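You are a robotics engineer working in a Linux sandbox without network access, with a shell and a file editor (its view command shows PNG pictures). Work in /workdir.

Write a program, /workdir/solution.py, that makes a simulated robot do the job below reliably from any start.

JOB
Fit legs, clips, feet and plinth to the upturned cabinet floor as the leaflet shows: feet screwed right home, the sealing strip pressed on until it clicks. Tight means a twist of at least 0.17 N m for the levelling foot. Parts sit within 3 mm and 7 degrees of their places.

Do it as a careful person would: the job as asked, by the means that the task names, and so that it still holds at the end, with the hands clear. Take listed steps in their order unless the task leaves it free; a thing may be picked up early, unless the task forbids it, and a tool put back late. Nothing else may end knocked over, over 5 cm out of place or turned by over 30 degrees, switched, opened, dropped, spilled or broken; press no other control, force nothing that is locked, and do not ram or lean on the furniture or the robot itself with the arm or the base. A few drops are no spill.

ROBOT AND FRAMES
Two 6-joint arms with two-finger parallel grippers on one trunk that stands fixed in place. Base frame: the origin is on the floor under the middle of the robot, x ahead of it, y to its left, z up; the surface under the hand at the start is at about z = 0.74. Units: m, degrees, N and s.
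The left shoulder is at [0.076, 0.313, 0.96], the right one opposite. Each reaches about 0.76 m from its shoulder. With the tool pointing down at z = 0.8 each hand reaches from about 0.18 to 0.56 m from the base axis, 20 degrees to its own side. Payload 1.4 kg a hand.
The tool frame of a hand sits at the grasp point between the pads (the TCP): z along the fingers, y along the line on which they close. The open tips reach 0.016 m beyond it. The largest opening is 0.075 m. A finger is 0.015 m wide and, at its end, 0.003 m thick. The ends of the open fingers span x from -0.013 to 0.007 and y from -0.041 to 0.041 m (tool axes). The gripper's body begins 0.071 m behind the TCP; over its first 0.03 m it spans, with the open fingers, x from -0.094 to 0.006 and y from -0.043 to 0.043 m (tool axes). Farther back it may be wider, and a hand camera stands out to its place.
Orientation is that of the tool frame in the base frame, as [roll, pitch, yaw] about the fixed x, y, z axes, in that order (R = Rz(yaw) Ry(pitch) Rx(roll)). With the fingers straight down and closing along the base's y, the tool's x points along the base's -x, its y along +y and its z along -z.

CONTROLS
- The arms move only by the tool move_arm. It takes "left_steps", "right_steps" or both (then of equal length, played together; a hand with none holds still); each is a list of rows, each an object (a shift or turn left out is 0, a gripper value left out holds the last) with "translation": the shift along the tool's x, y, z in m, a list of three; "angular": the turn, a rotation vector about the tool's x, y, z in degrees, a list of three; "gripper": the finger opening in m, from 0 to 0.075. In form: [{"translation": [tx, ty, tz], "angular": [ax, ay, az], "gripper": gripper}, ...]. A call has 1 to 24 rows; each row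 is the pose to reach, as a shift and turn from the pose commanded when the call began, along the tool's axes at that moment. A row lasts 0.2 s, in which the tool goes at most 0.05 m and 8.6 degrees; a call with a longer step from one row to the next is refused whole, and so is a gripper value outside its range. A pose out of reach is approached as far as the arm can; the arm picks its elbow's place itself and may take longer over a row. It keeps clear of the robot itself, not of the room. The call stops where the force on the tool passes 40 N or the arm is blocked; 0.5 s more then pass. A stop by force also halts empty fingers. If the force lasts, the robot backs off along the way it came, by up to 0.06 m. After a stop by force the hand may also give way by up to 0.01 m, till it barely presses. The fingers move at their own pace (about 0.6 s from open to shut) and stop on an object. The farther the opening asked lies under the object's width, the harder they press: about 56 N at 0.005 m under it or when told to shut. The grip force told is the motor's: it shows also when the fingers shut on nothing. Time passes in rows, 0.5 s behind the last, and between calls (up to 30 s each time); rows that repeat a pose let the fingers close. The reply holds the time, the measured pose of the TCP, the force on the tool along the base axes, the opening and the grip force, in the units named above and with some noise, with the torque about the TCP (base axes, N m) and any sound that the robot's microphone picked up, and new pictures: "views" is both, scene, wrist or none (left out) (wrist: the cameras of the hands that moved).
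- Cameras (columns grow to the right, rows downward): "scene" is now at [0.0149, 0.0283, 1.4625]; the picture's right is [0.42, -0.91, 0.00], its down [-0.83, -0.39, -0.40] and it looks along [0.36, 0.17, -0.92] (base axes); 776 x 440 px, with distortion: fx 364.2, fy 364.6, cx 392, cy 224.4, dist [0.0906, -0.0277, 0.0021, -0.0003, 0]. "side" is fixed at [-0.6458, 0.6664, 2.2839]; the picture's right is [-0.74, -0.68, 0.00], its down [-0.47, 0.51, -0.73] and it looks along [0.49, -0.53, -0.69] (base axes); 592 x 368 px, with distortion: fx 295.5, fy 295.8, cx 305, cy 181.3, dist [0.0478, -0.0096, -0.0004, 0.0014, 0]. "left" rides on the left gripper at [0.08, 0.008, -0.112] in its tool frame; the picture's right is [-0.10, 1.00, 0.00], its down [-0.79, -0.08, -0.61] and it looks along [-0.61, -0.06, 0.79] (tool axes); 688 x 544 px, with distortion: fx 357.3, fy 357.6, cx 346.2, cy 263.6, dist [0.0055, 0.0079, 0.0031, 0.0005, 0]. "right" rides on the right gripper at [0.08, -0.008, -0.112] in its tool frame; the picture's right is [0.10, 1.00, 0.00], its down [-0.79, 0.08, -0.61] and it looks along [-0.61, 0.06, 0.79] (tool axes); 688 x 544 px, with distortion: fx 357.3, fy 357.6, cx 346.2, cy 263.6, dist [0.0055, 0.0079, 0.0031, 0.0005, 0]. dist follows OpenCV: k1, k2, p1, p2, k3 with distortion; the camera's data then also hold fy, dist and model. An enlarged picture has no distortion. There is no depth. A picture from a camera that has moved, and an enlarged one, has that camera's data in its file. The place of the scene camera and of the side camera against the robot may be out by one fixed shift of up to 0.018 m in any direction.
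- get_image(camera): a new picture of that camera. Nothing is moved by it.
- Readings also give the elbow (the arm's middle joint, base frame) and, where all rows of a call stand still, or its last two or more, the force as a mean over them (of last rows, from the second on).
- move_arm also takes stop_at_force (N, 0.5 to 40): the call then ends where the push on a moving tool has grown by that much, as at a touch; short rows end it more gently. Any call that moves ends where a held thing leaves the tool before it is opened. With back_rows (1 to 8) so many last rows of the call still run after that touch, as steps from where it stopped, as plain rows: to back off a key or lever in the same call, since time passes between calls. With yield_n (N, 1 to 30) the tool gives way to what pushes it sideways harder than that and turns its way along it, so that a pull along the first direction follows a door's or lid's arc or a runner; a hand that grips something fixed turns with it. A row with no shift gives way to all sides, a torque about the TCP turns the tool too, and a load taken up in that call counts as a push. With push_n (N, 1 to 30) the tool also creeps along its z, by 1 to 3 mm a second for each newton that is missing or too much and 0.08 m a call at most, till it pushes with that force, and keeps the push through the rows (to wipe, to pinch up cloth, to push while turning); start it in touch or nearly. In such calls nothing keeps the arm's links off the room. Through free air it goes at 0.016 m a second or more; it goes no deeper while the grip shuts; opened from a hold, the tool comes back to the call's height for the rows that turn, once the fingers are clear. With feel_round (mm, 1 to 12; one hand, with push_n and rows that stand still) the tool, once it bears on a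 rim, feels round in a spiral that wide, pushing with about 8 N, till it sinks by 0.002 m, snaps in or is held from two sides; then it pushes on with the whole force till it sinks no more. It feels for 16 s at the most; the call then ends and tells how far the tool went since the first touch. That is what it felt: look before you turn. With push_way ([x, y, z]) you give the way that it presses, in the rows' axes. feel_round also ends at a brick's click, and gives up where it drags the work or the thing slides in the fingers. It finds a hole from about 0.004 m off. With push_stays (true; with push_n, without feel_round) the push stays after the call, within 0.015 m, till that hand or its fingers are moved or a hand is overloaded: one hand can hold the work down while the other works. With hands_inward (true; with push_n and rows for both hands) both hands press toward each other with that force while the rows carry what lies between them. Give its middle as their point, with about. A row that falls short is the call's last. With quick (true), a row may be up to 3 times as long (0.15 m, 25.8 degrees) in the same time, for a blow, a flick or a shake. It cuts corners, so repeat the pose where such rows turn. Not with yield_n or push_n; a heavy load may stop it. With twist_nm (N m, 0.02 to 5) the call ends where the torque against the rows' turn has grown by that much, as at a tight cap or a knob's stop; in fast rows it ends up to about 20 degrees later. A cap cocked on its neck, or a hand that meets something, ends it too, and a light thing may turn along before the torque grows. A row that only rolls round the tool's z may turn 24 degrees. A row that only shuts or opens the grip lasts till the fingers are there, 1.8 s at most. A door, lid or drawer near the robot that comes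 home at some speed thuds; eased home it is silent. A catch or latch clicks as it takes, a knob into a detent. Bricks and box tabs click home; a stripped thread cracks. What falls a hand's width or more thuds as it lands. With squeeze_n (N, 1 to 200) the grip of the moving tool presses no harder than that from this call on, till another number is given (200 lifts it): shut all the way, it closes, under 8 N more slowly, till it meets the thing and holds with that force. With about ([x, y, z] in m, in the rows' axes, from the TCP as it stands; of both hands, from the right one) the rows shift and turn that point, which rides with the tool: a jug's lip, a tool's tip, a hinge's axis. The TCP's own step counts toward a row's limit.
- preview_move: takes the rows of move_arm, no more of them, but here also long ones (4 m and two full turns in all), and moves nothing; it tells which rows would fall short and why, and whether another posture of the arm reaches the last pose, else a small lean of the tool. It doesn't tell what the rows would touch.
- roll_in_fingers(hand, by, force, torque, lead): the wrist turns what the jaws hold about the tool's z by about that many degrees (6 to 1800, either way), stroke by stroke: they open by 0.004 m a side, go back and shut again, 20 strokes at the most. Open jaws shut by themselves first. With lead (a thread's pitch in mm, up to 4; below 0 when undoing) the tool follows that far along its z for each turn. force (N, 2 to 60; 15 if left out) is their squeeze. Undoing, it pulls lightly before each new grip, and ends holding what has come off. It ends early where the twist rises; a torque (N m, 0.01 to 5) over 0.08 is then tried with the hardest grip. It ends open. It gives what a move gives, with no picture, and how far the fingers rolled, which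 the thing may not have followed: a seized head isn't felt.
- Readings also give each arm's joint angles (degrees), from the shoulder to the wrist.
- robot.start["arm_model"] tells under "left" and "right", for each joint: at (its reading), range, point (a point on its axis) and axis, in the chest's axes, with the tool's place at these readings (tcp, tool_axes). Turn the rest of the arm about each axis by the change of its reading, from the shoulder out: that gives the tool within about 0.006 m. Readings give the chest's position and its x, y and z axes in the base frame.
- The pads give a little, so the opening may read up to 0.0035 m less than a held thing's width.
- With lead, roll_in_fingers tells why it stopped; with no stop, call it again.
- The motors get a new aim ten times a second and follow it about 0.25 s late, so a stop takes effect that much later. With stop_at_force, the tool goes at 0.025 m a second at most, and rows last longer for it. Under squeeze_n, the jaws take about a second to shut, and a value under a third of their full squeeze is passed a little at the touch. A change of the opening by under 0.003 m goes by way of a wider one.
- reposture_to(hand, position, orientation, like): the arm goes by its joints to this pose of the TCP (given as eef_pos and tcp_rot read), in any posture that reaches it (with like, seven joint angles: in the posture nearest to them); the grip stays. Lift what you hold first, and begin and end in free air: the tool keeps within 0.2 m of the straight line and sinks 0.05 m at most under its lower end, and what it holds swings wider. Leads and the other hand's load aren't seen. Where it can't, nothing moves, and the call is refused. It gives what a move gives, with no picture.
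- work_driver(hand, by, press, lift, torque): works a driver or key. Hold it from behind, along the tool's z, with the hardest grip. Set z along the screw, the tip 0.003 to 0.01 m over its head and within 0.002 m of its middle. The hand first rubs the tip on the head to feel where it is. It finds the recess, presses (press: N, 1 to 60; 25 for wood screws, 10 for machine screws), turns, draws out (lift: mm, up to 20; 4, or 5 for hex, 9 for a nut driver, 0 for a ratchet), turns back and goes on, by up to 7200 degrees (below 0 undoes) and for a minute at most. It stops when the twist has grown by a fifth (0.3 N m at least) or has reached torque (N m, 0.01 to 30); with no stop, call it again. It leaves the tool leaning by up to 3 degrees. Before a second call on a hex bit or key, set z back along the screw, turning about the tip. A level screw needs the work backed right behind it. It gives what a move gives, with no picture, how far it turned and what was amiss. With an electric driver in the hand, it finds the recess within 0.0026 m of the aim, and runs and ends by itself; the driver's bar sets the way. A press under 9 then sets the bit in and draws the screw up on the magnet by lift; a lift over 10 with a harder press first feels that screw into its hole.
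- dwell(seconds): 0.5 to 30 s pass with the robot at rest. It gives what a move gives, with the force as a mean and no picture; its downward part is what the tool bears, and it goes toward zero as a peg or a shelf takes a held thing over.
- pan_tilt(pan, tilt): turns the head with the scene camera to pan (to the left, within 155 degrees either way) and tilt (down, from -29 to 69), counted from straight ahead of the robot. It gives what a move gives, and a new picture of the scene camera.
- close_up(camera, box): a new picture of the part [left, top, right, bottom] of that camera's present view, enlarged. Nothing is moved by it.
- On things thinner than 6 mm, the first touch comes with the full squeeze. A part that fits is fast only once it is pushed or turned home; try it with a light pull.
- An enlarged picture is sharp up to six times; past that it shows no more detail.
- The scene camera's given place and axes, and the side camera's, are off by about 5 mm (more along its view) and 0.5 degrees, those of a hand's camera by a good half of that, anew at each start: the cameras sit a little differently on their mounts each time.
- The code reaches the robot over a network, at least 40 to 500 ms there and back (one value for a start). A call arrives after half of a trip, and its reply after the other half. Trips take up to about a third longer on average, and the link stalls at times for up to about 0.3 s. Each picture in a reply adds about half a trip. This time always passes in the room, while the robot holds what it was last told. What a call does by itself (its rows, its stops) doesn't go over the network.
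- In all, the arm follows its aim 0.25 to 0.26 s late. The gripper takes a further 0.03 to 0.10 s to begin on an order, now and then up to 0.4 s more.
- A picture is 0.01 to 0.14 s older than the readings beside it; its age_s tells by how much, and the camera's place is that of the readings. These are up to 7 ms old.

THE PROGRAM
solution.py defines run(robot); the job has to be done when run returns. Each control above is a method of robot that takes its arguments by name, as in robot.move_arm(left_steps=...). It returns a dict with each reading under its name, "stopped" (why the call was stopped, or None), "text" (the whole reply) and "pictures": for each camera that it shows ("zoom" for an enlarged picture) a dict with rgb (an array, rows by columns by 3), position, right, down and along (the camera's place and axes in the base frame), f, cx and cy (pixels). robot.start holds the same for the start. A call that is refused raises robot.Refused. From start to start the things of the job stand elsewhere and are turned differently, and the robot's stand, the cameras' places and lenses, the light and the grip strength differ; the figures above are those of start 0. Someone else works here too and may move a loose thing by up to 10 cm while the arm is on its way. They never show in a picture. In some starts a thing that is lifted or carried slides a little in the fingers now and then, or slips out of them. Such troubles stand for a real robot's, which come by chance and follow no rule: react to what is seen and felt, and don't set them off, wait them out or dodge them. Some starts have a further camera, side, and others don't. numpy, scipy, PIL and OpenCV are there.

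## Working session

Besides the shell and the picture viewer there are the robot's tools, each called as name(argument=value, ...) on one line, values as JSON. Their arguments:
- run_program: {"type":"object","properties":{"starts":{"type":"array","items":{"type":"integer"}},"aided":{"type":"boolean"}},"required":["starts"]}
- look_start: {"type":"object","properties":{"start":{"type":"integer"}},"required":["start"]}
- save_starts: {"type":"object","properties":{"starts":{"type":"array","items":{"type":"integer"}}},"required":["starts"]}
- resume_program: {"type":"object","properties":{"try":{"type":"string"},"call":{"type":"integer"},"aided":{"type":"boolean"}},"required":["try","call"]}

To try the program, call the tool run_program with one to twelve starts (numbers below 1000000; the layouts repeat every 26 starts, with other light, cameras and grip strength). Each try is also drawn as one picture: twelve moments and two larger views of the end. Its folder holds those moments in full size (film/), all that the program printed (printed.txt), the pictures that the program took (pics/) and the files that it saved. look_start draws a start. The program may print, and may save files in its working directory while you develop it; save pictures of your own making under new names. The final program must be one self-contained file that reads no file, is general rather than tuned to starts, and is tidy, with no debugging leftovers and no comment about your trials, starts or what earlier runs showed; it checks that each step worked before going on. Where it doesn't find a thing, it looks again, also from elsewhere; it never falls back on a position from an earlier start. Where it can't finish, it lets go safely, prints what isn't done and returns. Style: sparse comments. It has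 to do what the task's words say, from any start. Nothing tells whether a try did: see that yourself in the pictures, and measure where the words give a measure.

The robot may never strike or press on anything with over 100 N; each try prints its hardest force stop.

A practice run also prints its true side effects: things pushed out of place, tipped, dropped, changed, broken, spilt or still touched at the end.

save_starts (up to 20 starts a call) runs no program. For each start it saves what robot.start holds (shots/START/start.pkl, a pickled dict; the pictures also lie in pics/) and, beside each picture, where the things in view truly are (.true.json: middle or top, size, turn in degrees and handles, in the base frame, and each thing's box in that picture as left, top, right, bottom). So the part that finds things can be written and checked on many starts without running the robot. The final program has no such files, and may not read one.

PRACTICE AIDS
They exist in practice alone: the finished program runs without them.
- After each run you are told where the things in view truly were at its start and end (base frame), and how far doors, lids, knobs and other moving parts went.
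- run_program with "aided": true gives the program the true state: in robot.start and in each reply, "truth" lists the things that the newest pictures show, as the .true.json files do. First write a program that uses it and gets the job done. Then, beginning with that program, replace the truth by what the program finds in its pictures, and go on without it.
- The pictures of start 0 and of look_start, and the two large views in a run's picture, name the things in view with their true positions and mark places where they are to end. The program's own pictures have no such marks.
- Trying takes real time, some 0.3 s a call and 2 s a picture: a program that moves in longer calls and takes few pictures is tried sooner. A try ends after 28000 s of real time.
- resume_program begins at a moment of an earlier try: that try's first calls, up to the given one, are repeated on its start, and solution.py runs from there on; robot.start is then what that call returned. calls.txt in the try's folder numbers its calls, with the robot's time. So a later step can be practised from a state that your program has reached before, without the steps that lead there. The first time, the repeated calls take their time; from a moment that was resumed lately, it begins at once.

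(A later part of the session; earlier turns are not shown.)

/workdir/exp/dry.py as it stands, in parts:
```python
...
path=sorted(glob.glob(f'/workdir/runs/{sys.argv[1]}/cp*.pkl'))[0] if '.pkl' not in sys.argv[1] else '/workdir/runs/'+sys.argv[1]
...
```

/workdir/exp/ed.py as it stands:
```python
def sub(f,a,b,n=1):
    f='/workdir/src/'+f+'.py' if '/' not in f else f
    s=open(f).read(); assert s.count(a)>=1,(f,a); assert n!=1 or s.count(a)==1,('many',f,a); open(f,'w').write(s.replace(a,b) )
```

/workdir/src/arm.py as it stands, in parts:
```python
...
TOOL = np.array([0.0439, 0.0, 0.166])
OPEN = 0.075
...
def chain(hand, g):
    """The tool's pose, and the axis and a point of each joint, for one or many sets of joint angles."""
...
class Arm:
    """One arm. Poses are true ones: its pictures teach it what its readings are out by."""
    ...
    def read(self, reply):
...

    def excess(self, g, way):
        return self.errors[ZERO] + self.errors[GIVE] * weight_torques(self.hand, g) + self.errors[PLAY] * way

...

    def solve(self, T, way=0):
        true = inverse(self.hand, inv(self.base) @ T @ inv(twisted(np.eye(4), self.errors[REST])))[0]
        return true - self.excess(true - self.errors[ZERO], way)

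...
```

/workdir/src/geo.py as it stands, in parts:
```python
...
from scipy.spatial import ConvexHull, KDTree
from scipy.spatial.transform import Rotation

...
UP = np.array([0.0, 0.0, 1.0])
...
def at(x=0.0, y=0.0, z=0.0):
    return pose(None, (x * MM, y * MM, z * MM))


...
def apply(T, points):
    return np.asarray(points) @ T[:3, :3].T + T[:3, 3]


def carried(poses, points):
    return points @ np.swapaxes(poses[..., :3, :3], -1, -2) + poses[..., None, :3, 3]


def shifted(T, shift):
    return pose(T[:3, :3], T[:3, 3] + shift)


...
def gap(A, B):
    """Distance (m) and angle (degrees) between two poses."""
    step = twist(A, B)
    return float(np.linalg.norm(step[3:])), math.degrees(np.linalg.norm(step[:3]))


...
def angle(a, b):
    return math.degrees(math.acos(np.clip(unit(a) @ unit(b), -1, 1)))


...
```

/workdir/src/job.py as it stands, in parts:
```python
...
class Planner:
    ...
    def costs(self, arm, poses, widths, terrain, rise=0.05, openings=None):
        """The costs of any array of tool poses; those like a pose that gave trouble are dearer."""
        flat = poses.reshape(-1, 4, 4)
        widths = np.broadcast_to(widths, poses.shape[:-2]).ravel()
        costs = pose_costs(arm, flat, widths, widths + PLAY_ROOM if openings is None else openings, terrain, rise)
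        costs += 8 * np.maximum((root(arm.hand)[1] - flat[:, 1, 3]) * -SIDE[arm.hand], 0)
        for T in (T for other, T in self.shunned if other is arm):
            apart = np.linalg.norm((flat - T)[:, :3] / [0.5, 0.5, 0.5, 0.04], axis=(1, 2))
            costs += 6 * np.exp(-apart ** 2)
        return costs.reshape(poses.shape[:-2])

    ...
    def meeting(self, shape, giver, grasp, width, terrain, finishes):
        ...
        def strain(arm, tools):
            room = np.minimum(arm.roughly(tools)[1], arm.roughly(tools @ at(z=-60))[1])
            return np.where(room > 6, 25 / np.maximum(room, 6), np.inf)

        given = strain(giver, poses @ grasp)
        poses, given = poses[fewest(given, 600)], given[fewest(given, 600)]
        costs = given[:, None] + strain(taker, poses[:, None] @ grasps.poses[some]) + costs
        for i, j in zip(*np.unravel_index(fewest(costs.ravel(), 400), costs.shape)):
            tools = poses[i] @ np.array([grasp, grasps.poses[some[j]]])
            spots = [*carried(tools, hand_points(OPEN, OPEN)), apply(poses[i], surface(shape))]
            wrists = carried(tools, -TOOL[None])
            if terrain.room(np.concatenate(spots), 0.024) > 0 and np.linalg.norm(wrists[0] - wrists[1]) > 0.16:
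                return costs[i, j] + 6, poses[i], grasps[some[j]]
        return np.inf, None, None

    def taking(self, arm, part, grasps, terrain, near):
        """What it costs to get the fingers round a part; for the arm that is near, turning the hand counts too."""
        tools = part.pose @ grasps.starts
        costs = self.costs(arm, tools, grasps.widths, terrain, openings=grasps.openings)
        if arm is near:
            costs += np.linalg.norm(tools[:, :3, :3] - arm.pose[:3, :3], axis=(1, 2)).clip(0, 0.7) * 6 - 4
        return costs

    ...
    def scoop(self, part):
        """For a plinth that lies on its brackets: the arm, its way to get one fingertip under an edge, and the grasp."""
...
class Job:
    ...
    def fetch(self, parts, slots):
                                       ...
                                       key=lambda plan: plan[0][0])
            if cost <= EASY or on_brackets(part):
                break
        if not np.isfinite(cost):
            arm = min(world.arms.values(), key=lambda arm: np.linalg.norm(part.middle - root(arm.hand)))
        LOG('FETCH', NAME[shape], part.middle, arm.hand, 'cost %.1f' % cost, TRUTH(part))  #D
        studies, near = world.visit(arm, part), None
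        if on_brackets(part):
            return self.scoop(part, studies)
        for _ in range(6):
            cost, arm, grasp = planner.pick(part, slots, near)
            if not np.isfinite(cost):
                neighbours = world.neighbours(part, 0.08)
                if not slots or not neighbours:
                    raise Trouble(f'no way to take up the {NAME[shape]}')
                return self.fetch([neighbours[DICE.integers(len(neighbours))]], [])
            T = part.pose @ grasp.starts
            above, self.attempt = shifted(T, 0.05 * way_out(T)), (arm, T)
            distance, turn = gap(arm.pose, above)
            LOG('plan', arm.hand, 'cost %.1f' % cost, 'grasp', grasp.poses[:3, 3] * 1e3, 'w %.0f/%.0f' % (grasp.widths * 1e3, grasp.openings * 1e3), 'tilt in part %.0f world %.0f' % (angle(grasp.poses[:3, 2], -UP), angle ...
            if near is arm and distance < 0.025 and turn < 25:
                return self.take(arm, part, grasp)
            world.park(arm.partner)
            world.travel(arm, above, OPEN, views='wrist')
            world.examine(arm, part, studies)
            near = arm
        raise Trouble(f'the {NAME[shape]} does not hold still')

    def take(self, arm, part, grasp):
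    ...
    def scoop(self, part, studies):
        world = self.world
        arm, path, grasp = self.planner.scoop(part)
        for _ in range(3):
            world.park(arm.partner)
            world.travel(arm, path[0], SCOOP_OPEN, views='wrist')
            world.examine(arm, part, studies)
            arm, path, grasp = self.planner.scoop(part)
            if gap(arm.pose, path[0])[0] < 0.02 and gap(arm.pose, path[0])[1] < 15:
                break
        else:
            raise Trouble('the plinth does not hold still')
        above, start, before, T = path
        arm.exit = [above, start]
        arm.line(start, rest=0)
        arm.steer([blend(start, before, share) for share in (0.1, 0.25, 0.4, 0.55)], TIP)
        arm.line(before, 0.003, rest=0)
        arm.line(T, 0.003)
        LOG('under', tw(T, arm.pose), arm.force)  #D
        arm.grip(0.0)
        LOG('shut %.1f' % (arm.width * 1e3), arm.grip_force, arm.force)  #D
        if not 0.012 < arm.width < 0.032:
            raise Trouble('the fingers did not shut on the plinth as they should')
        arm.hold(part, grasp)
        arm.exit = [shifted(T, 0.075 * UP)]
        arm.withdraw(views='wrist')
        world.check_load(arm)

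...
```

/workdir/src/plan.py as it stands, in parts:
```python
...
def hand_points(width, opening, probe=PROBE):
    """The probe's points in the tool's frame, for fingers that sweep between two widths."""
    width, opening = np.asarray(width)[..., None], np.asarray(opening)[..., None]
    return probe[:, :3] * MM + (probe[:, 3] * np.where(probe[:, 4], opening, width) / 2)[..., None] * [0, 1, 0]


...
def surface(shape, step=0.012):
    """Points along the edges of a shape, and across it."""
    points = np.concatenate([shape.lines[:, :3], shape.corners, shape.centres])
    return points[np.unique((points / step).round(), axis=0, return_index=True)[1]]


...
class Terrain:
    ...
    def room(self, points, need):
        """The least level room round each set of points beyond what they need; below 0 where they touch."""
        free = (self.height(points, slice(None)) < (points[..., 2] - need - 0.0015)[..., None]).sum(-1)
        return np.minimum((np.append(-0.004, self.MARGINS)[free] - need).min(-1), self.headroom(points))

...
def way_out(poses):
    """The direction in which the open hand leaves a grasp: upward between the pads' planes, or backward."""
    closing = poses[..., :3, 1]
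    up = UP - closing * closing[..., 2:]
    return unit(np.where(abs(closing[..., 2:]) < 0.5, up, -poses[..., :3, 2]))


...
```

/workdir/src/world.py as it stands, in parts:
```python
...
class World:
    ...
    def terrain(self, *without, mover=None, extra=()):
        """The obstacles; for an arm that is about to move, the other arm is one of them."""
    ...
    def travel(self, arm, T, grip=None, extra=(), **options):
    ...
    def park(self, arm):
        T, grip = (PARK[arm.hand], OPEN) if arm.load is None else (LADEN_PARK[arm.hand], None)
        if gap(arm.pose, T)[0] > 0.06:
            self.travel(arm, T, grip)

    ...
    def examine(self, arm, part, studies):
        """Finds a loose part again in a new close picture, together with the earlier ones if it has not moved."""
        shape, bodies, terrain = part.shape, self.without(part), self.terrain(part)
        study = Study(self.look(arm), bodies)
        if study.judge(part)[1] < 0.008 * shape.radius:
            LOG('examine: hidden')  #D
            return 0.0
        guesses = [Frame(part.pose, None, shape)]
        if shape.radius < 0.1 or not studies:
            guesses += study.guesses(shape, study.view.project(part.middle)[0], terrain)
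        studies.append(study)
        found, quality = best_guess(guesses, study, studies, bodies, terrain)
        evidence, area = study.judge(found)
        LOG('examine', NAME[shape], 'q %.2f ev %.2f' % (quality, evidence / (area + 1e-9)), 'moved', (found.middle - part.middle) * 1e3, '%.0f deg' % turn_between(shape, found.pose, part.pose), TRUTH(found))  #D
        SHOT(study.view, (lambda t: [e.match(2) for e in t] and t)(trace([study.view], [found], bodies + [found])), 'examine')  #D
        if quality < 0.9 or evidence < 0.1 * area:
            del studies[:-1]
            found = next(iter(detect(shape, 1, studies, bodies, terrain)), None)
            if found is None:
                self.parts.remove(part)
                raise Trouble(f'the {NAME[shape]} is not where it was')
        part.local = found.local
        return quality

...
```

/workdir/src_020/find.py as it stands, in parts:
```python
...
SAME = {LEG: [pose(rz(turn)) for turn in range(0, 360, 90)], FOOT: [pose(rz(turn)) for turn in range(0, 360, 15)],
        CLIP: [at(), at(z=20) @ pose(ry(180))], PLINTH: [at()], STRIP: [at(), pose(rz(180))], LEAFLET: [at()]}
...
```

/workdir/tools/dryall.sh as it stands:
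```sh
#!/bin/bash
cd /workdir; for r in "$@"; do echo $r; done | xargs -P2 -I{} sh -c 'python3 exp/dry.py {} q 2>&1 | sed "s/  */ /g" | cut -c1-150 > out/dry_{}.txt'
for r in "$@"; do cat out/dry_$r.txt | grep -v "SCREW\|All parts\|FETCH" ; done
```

```bash
cd /workdir && python3 - <<'EOF'
exec(open('/workdir/exp/ed.py').read())
sub('job','''            tools = poses[i] @ np.array([grasp, grasps.poses[some[j]]])
            spots = [*carried(tools, hand_points(OPEN, OPEN)), apply(poses[i], surface(shape))]
            wrists = carried(tools, -TOOL[None])
            if terrain.room(np.concatenate(spots), 0.024) > 0 and np.linalg.norm(wrists[0] - wrists[1]) > 0.16:
''','''            tools = poses[i] @ np.array([grasp, grasps.poses[some[j]], grasps.poses[some[j]] @ at(z=-55)])
            given, *taking = carried(tools, hand_points(OPEN, OPEN))
            held, (ours, *theirs) = apply(poses[i], surface(shape)), map(Arm.bones, (giver, taker, taker), tools)
            apart = min(cdist(ours, np.vstack(theirs)).min() - 0.06, cdist(ours, np.vstack([held, *taking])).min(),
                        cdist(np.vstack(theirs), np.vstack([held, given])).min())
            if apart > 0.08 and terrain.room(np.vstack([held, given, *taking]), 0.024) > 0:
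''')
sub('geo','from scipy.spatial.transform','from scipy.spatial.distance import cdist\nfrom scipy.spatial.transform')
sub('arm','''    def solve(self''','''    def bones(self, T):
        """Points along the arm from the elbow to the wrist, with the tool at T."""
        points = apply(self.base, chain(self.hand, self.solve(T))[2])
        return np.vstack([np.linspace(points[2], points[3], 6), points[4]])

    def solve(self''')
sub('job','''            T = part.pose @ grasp.starts
            above, self.attempt = shifted(T, 0.05 * way_out(T)), (arm, T)
            distance, turn = gap(arm.pose, above)
''','''            self.attempt, ease = (arm, part.pose @ grasp.starts), planner.taking(arm, part, grasp, world.terrain(part))
''')
sub('job',''' 'tilt in part %.0f world %.0f' % (angle(grasp.poses[:3, 2], -UP), angle(above[:3, 2], -UP)), 'gap %.0f %.0f' % (distance * 1e3, turn))  #D
            if near is arm and distance < 0.025 and turn < 25:
                return self.take(arm, part, grasp)
            world.park(arm.partner)
            world.travel(arm, above, OPEN, views='wrist')
            world.examine(arm, part, studies)
            near = arm
''',''' 'tilt in part %.0f world %.0f' % (angle(grasp.poses[:3, 2], -UP), angle(above()[:3, 2], -UP)), 'take %.1f' % ease)  #D
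            if near is not arm or not arm.is_near(above()):
                world.park(arm.partner)
                world.travel(arm, above(), OPEN, views='wrist')
                world.examine(arm, part, studies)
            if arm.is_near(above()) and planner.taking(arm, part, grasp, world.terrain(part)) < ease + 4:
                return self.take(arm, part, grasp)
            near = arm
''')
sub('job','''            return self.scoop(part, studies)
        for _ in range(6):
''','''            return self.scoop(part, studies)

        def above():
            return shifted(part.pose @ grasp.starts, 0.05 * way_out(part.pose @ grasp.starts))

        for _ in range(6):
''')
sub('job','def taking(self, arm, part, grasps, terrain, near):','def taking(self, arm, part, grasps, terrain, near=None):')
sub('job','if openings is None else openings,','if openings is None else np.ravel(openings),')
sub('job','if gap(arm.pose, path[0])[0] < 0.02 and gap(arm.pose, path[0])[1] < 15:','if arm.is_near(path[0]):')
sub('arm','''    def excess(self''','''    def is_near(self, T):
        distance, turn = gap(self.pose, T)
        return distance < 0.022 and turn < 20

    def excess(self''')
sub('world','''        part.local = found.local
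''','''        part.local = min((found.local @ same for same in SAME[shape]), key=lambda T: gap(T, part.local)[1])
''')
EOF
tools/dryall.sh 020_start{2,5,15,18,25,0} 019_start{6,1} 018_start11
```

```text
[56 81] DELIVER leg right [('insert', inf), ('insert', inf), ('set_down', 68.1), ('hand_over', 15.1)]
[528 912] DELIVER plinth left [('insert', inf), ('set_down', inf), ('hand_over', 29.4)]
[540 939] DELIVER plinth right [('insert', inf), ('set_down', 13.3), ('hand_over', 40.1)]
020_start2 calls 627 sim 1070 cpu 44
[538 918] DELIVER plinth left [('insert', inf), ('set_down', inf), ('hand_over', 17.2)]
020_start5 calls 623 sim 1058 cpu 28
[81 123] DELIVER leg right [('insert', inf), ('set_down', 68.3), ('hand_over', 13.5)]
[561 955] DELIVER plinth left [('insert', inf), ('set_down', inf), ('hand_over', 36.1)]
[573 983] DELIVER plinth right [('insert', inf), ('set_down', 68.0), ('hand_over', inf)]
[588 1010] DELIVER plinth right [('insert', inf), ('set_down', 65.7), ('hand_over', 42.6)]
[599 1032] DELIVER plinth left [('insert', 26.1), ('set_down', 10.6), ('hand_over', 33.9)]
[640 1097] DELIVER sealing strip right [('insert', inf), ('set_down', inf), ('hand_over', 17.2)]
020_start15 calls 700 sim 1202 cpu 35
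[83 132] DELIVER leg right [('insert', inf), ('set_down', 66.8), ('hand_over', 13.7)]
[547 922] travel left [0.35 0.22 0.89] 4 cut 1.9
[574 964] DELIVER sealing strip right [('insert', inf), ('set_down', inf), ('hand_over', 15.8)]
020_start18 calls 633 sim 1059 cpu 36
[82 133] DELIVER leg left [('insert', inf), ('set_down', 66.1), ('hand_over', 19.5)]
[142 231] DELIVER clip left [('insert', inf), ('set_down', 18.8), ('hand_over', 27.6)]
[461 793] DELIVER foot right [('insert', inf), ('set_down', 16.2), ('hand_over', inf)]
[579 1007] DELIVER plinth left [('insert', inf), ('set_down', inf), ('hand_over', 33.6)]
[591 1033] DELIVER plinth right [('insert', inf), ('set_down', inf), ('hand_over', 40.5)]
[602 1059] DELIVER plinth left [('insert', 23.3), ('set_down', inf), ('hand_over', 30.6)]
[602 1059] travel left [0.37 0.4 0.89] 4 cut 68.8
Trouble: no clear way for the left arm
[602 1059] TROUBLE no clear way for the left arm <- advance:242 deliver:367 insert:429 travel:72
[606 1071] DELIVER plinth left [('insert', 29.3), ('set_down', inf), ('hand_over', 30.8)]
[606 1071] travel left [0.37 0.4 0.89] 4 cut 21.9
Trouble: no clear way for the left arm
[606 1071] TROUBLE no clear way for the left arm <- advance:242 deliver:367 insert:429 travel:72
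[608 1072] DELIVER plinth left [('set_down', inf)]
Trouble: no place for the plinth
[608 1072] TROUBLE no place for the plinth <- advance:242 deliver:366
[610 1074] DELIVER plinth left [('set_down', 17.9)]
[610 1074] travel left [0.32 0.39 0.87] 2 cut 27.6
Trouble: no clear way for the left arm
[610 1074] TROUBLE no clear way for the left arm <- advance:242 deliver:367 set_down:380 travel:72
[612 1076] DELIVER plinth left [('set_down', inf)]
Trouble: no place for the plinth
[612 1076] TROUBLE no place for the plinth <- advance:242 deliver:366
[614 1078] DELIVER plinth left [('set_down', 81.8)]
Not done: plinth, sealing strip
020_start25 calls 623 sim 1097 cpu 44
[78 120] DELIVER leg left [('insert', inf), ('set_down', 65.6), ('hand_over', 16.6)]
020_start0 calls 590 sim 999 cpu 68
[517 851] DELIVER plinth left [('insert', inf), ('set_down', inf), ('hand_over', 29.7)]
[529 877] DELIVER plinth right [('insert', inf), ('set_down', 14.5), ('hand_over', 40.7)]
[571 948] DELIVER sealing strip right [('insert', inf), ('set_down', 16.4), ('hand_over', 15.6)]
019_start6 calls 629 sim 1039 cpu 26
[35 58] DELIVER leg left [('insert', inf), ('insert', inf), ('insert', inf), ('set_down', 66.6), ('hand_over', 20.4)]
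[72 124] DELIVER leg left [('insert', inf), ('insert', inf), ('set_down', 67.9), ('hand_over', 19.1)]
[107 185] DELIVER leg right [('insert', inf), ('set_down', 71.5), ('hand_over', 10.1)]
[140 239] DELIVER clip left [('insert', inf), ('insert', inf), ('set_down', 15.6), ('hand_over', 26.4)]
[635 1085] DELIVER sealing strip right [('insert', 15.2)]
019_start1 calls 682 sim 1155 cpu 55
[126 181] DELIVER clip left [('insert', 13.8)]
[582 971] DELIVER sealing strip right [('insert', inf), ('set_down', 66.5), ('hand_over', 18.0)]
018_start11 calls 640 sim 1064 cpu 35
```

```bash
cd /workdir; ls; wc src/*; cat build.sh; cat src/plan.py
```

```text
build.sh
exp
out
pics
runs
shots
solution.py
src
src_018
src_019
src_020
start0
tools
   314   1927  15803 src/arm.py
   269   1881  15051 src/find.py
   116    333   2704 src/geo.py
   622   3807  33833 src/job.py
   125    590   4222 src/parts.py
   288   2205  16261 src/plan.py
   171    976   7887 src/shape.py
   281   1877  15331 src/vision.py
   334   2029  18788 src/world.py
  2520  15625 129880 total
#!/bin/bash
cd /workdir; cat src/{geo,shape,vision,parts,arm,plan,find,world,job}.py "$@" > solution.py; python3 -c "import ast;ast.parse(open('solution.py').read())"; wc -l solution.py


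# ---------------------------------------------------------------- grasps and paths

def hand_probe():
    """Points on the hand: place (mm), the finger they ride on, how far open, and the room they need (mm)."""
    rows = []
    heights, *outline = np.array(FINGER[::-1]).T
    for z in (14.7, 7, -3, -15, -28, -42, -55, -69):
        a, b, thick = (np.interp(z, heights, part) for part in outline)
        for x, side in itertools.product(np.linspace(a, b, int((b - a) / (7 - z / 8)) + 2), (-1, 1)):
            need = max(0, -z / 10)
            rows += [(x, 0, z, side, 0, need), (x, side * min(thick, 3 + 3 * (x - a)), z, side, 1, need)]
    for x, y in itertools.product(np.linspace(-94, 8, 6), np.linspace(-1, 1, 5)):
        rows += [(x, 45 * y, -69, 0, 0, 8), (x, 62 * y, -102, 0, 0, 10)]
    for z, t in itertools.product((-125, -160, -195), np.arange(6) * math.pi / 3):
        rows.append((-44 + 36 * math.cos(t), 36 * math.sin(t), z, 0, 0, 12))
    rows += [(x, y, z, 0, 0, 8) for x, y, z in itertools.product((64, 98), (-22, 0, 22), (-96, -130))]
    rows += [(x, 0, -118, 0, 0, 10) for x in (20, 42)]
    return np.array(rows, float)


PROBE = hand_probe()
NEED = PROBE[:, 5] * MM
PLAY_ROOM = 0.012
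TIP = np.array([0, 0, 0.0147])


def hand_points(width, opening, probe=PROBE):
    """The probe's points in the tool's frame, for fingers that sweep between two widths."""
    width, opening = np.asarray(width)[..., None], np.asarray(opening)[..., None]
    return probe[:, :3] * MM + (probe[:, 3] * np.where(probe[:, 4], opening, width) / 2)[..., None] * [0, 1, 0]


@functools.lru_cache(None)
def surface(shape, step=0.012):
    """Points along the edges of a shape, and across it."""
    points = np.concatenate([shape.lines[:, :3], shape.corners, shape.centres])
    return points[np.unique((points / step).round(), axis=0, return_index=True)[1]]


def fewest(costs, count):
    order = np.argsort(costs)[:count]
    return order[np.isfinite(costs[order])]


class Grasps:
    """Ways to hold a part: the tool's pose in the part's frame, the width between the pads, and a cost.
    The hand, so far open, may start askew of that pose; the part then turns to it as the fingers shut."""

    def __init__(self, poses, widths, costs, starts, openings):
        self.poses, self.widths, self.costs, self.starts, self.openings = poses, widths, costs, starts, openings

    def __getitem__(self, index):
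        return Grasps(*(values[index] for values in vars(self).values()))

    def __add__(self, other):
        return Grasps(*map(np.concatenate, zip(vars(self).values(), vars(other).values())))

    def dearer(self, costs):
        return Grasps(self.poses, self.widths, self.costs + costs, self.starts, self.openings)

    def best(self, count, chance=0):
        return self[fewest(self.costs + chance * DICE.random(len(self.costs)), count)]

    def play(self, shape):
        """The room between the open fingers and the part; 0 where the hand, open or shut, would be in its way."""
        solids = Solids([Frame(np.eye(4), None, shape)])
        shut, wide = (solids.distance(carried(poses, hand_points(widths, widths)).reshape(-1, 3), 0.01).reshape(-1, len(PROBE))
                      for poses, widths in ((self.poses, self.widths + 0.002), (self.starts, self.openings)))
        return wide.min(1).clip(0) * (shut > np.where(PROBE[:, 3], 0, 0.004)).all(1)


def grasp_table(rows):
    """Grasps from rows of: a spot between the pads, the hand's turn and tilt, the TCP's depth short of it, width, cost."""
    rows = np.array(rows, float)
    turn, tilt, depth, width, cost = rows.T[3:]
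    poses = np.tile(np.eye(4), (len(rows), 1, 1))
    poses[:, :3, :3] = Rotation.from_euler('yz', np.column_stack([180 - tilt, turn]), degrees=True).as_matrix()
    poses[:, :3, 3] = (rows[:, :3] - depth[:, None] * poses[:, :3, 2]) * MM
    return Grasps(poses, width * MM, cost, poses.copy(), width * MM + PLAY_ROOM)


@functools.lru_cache(None)
def usual_grasps(shape):
    every, turns, tilts = itertools.product, range(0, 360, 15), range(-180, 180, 15)

    def slant(tilt):
        return (math.sin(math.radians(tilt)) / 0.8) ** 2

    if shape is LEG:
        rows = [(0, 0, 66, turn, tilt, depth, 27.8, depth / 12 + (tilt / 70) ** 2)
                for turn, tilt, depth in every(turns, tilts, (1, 8)) if abs(tilt) <= (135 if depth > 1 else 60)]
    elif shape is CLIP:
        rows = [(0, -5.65 * ends, z, turn, tilt, 7, 40 + 11.3 * ends, ends + abs(z - 10) / 5 + slant(tilt))
                for (turn, ends), tilt, z in every(((0, 1), (90, 0), (180, 1), (270, 0)), range(-180, 180, 10), (3, 6, 8, 10, 12, 14, 17))]
    elif shape is FOOT:
        rows = [(0, 0, z, turn, tilt, depth, 49, (min(abs(tilt), 90) / 70) ** 2 + (z - 24) / 2)
                for turn, tilt, (z, depth) in every(turns, tilts, ((24, 3), (26, 8))) if z == 24 or abs(tilt) < 90]
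        rows += [(0, 0, 10, turn, tilt, 8, 36.1, 1) for turn, tilt in every(turns, tilts) if abs(tilt) >= 135]
    elif shape is PLINTH:
        rows = [(x, -8, z, turn, tilt, 0, 16, (x / 50) ** 2 + slant(tilt))
                for turn, tilt, x, z in every((0, 180), tilts, range(-135, 136, 15), (14, 86)) if (abs(tilt) <= 90) == (z > 50)]
    else:
        rows = [(x, 0, z, turn, tilt, 9, 22.6, (x / 70) ** 2 + abs(z - 7) / 4 + slant(tilt))
                for turn, tilt, x, z in every((0, 180), tilts, range(-100, 101, 25), (5, 7, 9))]
    grasps = grasp_table(rows)
    return grasps[grasps.play(shape) > 0]


@functools.lru_cache(None)
def alike(shape):
    """Which usual grasp each one becomes when the part is turned to where it looks the same."""
    poses = usual_grasps(shape).poses
    tree = KDTree(poses.reshape(-1, 16))
    return np.array([tree.query((same @ poses).reshape(-1, 16))[1] for same in SAME[shape]])


# Where else a part can be pinched: a box of spots, the hand's turns, the width, whether that is a square's, the skew.
ROUND = range(0, 360, 2)
PINCHES = {
    LEG: [((0, 0, 50), (0, 0, 78), ROUND, 27.8, 0, 5), ((0, 0, 85), (0, 0, 91), ROUND, 21.7, 0, 4),
          ((0, 0, 24), (0, 0, 40), ROUND, 30, 1, 5), ((0, 0, 6), (0, 0, 13), ROUND, 22.1, 1, 5)],
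    CLIP: [((0, -12, 7), (0, 12, 13), (90, 270), 40, 0, 9), ((-3, -5.65, 7), (3, -5.65, 13), (0, 180), 51.3, 0, 7)],
    FOOT: [((0, 0, 23), (0, 0, 25), ROUND, 49, 0, 5), ((0, 0, 6), (0, 0, 13), ROUND, 36.1, 0, 5)],
    PLINTH: [((-140, -8, z - 6), (140, -8, z + 6), (0, 180), 16, 0, 2) for z in (16, 84)]
    + [((x, 5, 22), (x, 7, 52), (90, 270), 29.2, 0, 3) for x in (-105, 105)],
    STRIP: [((-120, 0, 6), (120, 0, 8), (0, 180), 22.6, 0, 3)]}


def odd_grasps(part, terrain, seed):
    """Many more grasps, for a part that is hard to get at: those from above whose fingertips are free."""
    dice, rows, skews, count = np.random.default_rng(seed), [], [], 120000 // len(PINCHES[part.shape])
    for low, high, turns, width, square, skew in PINCHES[part.shape]:
        spots, turn, depth = dice.uniform(low, high, (count, 3)), dice.choice(turns, count), dice.uniform(0, 16, count)
        lever = np.linalg.norm(spots * MM - part.shape.middle, axis=1) / part.shape.radius
        skews.append(dice.normal(0, skew, (count, 3)) * [1, 0, 1])
        cornered = square * abs(np.sin(np.radians(2 * turn)))
        cost = 3 + (depth / 10) ** 4 + 6 * lever ** 2 + 6 * cornered ** 2 + (skews[-1] ** 2).sum(1) / skew ** 2 / 3
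        rows.append(np.column_stack([spots, turn, dice.uniform(-180, 180, count), depth, width * np.sqrt(1 + cornered), cost]))
    grasps = grasp_table(np.concatenate(rows))
    grasps.starts[:, :3, :3] = grasps.poses[:, :3, :3] @ Rotation.from_rotvec(np.concatenate(skews), True).as_matrix()
    grasps.starts[:, :3, 3] += 0.008 * (grasps.poses - grasps.starts)[:, :3, 2]
    grasps.openings = grasps.widths + dice.uniform(0.005, 0.02, len(grasps.widths))
    grasps = grasps[grasps.starts[:, :3, 2] @ part.pose[2, :3] < 0]
    tips = carried(part.pose @ grasps.starts, hand_points(grasps.widths, grasps.openings, PROBE[PROBE[:, 2] > 14]))
    return grasps[(terrain.height(tips) < tips[..., 2]).all(1)]


class Terrain:
    """The height of all that stands on the table, also widened by each of several margins."""

    CELL, CORNER, SIZE = 0.002, np.array([-0.2, -0.75]), np.array([560, 880])
    MARGINS = np.array([0, 1, 2, 3, 5, 7, 10, 14]) * CELL

    def __init__(self, bodies, overhead):
        self.overhead = Solids(overhead)
        height = np.full(self.SIZE, TABLE_Z, np.float32)
        for body in bodies:
            T = body.pose
            for planes, (_, corners) in zip(body.shape.planes @ inv(T), body.shape.solids):
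                cells = self.cells(apply(T, corners))
                (x0, y0), (x1, y1) = cells.min(0), cells.max(0) + 1
                x, y = (self.CORNER[i] + self.CELL * np.arange(a, b) for i, (a, b) in enumerate(((x0, x1), (y0, y1))))
                top, bottom = 9.0, -9.0
                for a, b, c, d in planes[planes[:, :3].any(1)]:
                    level = (0.0004 - d - a * x[:, None] - b * y) / (c if abs(c) > 1e-6 else 1e-6)
                    top, bottom = (top, np.maximum(bottom, level)) if c < -1e-6 else (np.minimum(top, level), bottom)
                np.maximum(height[x0:x1, y0:y1], np.where(top > bottom, top, 0), out=height[x0:x1, y0:y1])
        layers = [height]
        for step in range(1, 15):
            height = cv2.dilate(height, cv2.getStructuringElement(cv2.MORPH_RECT if step % 2 else cv2.MORPH_CROSS, (3, 3)))
            if np.isclose(self.MARGINS, step * self.CELL).any():
                layers.append(height)
        self.layers = np.stack(layers, -1)

    def cells(self, points):
        return np.clip(np.rint((points[..., :2] - self.CORNER) / self.CELL).astype(int), 0, self.SIZE - 1)

    def height(self, points, layer=0):
        cells = self.cells(points)
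        return self.layers[cells[..., 0], cells[..., 1], layer]

    def room(self, points, need):
        """The least level room round each set of points beyond what they need; below 0 where they touch."""
        free = (self.height(points, slice(None)) < (points[..., 2] - need - 0.0015)[..., None]).sum(-1)
        return np.minimum((np.append(-0.004, self.MARGINS)[free] - need).min(-1), self.headroom(points))

    def headroom(self, points):
        """The least room that each set of points keeps from the walls and the robot itself."""
        return self.overhead.distance(points.reshape(-1, 3), 0.06).reshape(points.shape[:-1]).min(-1, initial=1) - 0.022


def way_out(poses):
    """The direction in which the open hand leaves a grasp: upward between the pads' planes, or backward."""
    closing = poses[..., :3, 1]
    up = UP - closing * closing[..., 2:]
    return unit(np.where(abs(closing[..., 2:]) < 0.5, up, -poses[..., :3, 2]))


def pose_costs(arm, poses, widths, openings, terrain, rise):
    """How awkward each tool pose is for the arm; infinite where it is out of reach or touches something."""
    out = way_out(poses)
    raised = poses.copy()
    raised[:, :3, 3] += rise * out
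    g, room = arm.roughly(poses)
    room = np.minimum(room, arm.roughly(raised)[1] + 2)
    gazing_off = np.clip(poses[:, 2, :3] @ [-0.61, 0, 0.79] + 0.6, 0, 0.6)
    costs = np.where(room > 3, 12 / np.maximum(room, 3) + (g[:, 4] / 1.2) ** 2 + 6 * gazing_off, np.inf)
    some = np.flatnonzero(room > 3)
    for chunk in np.array_split(some, len(some) // 400 + 1):
        points = carried(poses[chunk], hand_points(widths[chunk], openings[chunk]))
        free = terrain.room(points, NEED)
        slanted = np.flatnonzero((out[chunk, 2] < 0.98) & (free >= 0))
        for share in (0.4, 1.0):
            moved = points[slanted] + share * rise * out[chunk][slanted, None]
            free[slanted] = np.minimum(free[slanted], terrain.room(moved, NEED))
        costs[chunk] += np.where(free >= 0, 0.008 / np.maximum(free, 0.0007), np.inf)
    return costs


def find_path(arm, goal, terrain, load=None, opening=OPEN):
    """Joint goals that lead to the goal clear of the terrain, and how deep the best way still cuts in."""
    points, start = hand_points(opening, opening)[::2], arm.goal
    if load is not None:
        points = np.concatenate([points, apply(load.local, surface(load.shape))])

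    def cut(path):
        steps = np.concatenate([np.linspace(a, b, int(abs(b - a).max() / 0.05) + 2) for a, b in zip(path, path[1:])])
        poses, _, joints = chain(arm.hand, steps + arm.errors[ZERO])
        spots = carried(arm.base @ poses, points)
        links = np.concatenate([joints[:, 2:5], (joints[:, 2:3] + joints[:, 3:4]) / 2], 1) - 0.04 * UP
        depth = np.maximum((terrain.height(spots, 4) + 0.01 - spots[..., 2]).max(1),
                           (terrain.height(links, 7) - links[..., 2]).max(1))
        close = np.maximum((terrain.height(spots, 7) + 0.035 - spots[..., 2]).max(1), 0)
        headroom = np.minimum(terrain.headroom(spots), terrain.headroom(links[:, 1:3] + 0.04 * UP) - 0.03)
        depth = np.maximum(depth, 0.01 - headroom)
        hard = np.maximum((terrain.height(spots, 1) - spots[..., 2]).max(1), -headroom - 0.01).clip(0)
        return (300 * np.clip(depth, 0, 0.03).sum() + 30 * np.minimum(close, 0.035).sum() + 20 * (hard > 0).sum()
                + np.maximum(spots[..., 2].min(1) - 0.92, 0).sum() * (load is not None)), hard.max()

    def raised(g, rise, back):
        T = chain(arm.hand, g)[0]
        higher, room = inverse(arm.hand, shifted(T, rise * UP - back * unit((T[:3, 3] - root(arm.hand)) * [1, 1, 0])))
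        return higher if room > 1 else g - [0, 2.2 * rise, 0, 0, 0, 0]

    paths = [[start, goal]]
    for rise, back in ((0.04, 0), (0.08, 0), (0.08, 0.06), (0.14, 0.03), (0.2, 0.08)):
        first, last = raised(start, rise, back), raised(goal, rise, back)
        paths += [[start, first, goal], [start, last, goal], [start, first, last, goal],
                  [start, raised((start + goal) / 2, rise, back), goal],
                  [start, first, raised((start + goal) / 2, rise + 0.04, back + 0.03), last, goal]]
    lengths = [np.linalg.norm(np.diff(path, axis=0) * [1.5, 1.5, 1.5, 0.7, 0.7, 0.5], axis=1).sum() for path in paths]
    best = (np.inf, 0, None)
    for i in np.argsort(lengths):
        if lengths[i] < best[0]:
            cost, depth = cut(paths[i])
            best = min(best, (lengths[i] + cost, depth, i))
    return paths[best[2]][1:], best[1]


def viewpoints(arm, points, worth, distance, terrain, solids, clear=0.03):
    """The tool poses from which the hand's camera sees the most worth of these points, each with its score."""
    count = 4000
    aims = points[DICE.choice(len(points), count, p=worth / worth.sum())]
    back = unit(UP + DICE.normal(size=(count, 3)) * [0.45, 0.45, 0])
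    right = unit(np.cross(DICE.normal(size=(count, 3)), back))
    cameras = np.tile(np.eye(4), (count, 1, 1))
    cameras[:, :3, :3] = np.stack([right, np.cross(right, back), -back], -1) @ rx(-19)
    cameras[:, :3, 3] = aims + back * distance * DICE.uniform(0.85, 1.2, (count, 1))
    g, room = arm.roughly(cameras @ arm.tool.local)
    good = np.flatnonzero(room > 8)
    spots = carried(cameras[good] @ arm.tool.local, hand_points(OPEN, OPEN)[::2])
    good = good[(terrain.room(spots, clear) > -clear + 0.02) & (terrain.headroom(spots) > 0.02)]
    if not len(good):
        return []
    q = carried(np.linalg.inv(cameras[good]), points)
    u, v = q[..., 0] / np.maximum(q[..., 2], 0.01), q[..., 1] / np.maximum(q[..., 2], 0.01)
    seen = (abs(u) < 0.85) & (abs(v) < 0.62) & (v < -0.2 + 2 * np.maximum(abs(u) - 0.3, 0))
    sharp = np.minimum(distance / np.linalg.norm(q, axis=-1), 1) ** 2
    fresh = np.minimum(np.linalg.norm(cameras[good, :3, 3] - arm.camera.pose[:3, 3], axis=1) / 0.12, 1)
    scores = (seen * sharp) @ worth * fresh / (1 + 0.1 * np.linalg.norm(g[good] - arm.goal, axis=1))
    options = []
    for i in np.argsort(-scores)[:60]:
        sight = points - cameras[good[i], :3, 3]
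        open_view = seen[i] & (solids.cast(cameras[good[i], :3, 3], unit(sight))[0] > np.linalg.norm(sight, axis=1) - 0.01)
        options.append((scores[i] * (open_view @ worth) / (seen[i] @ worth + 1e-9), cameras[good[i]] @ arm.tool.local))
    return sorted(options, key=lambda option: -option[0])
```

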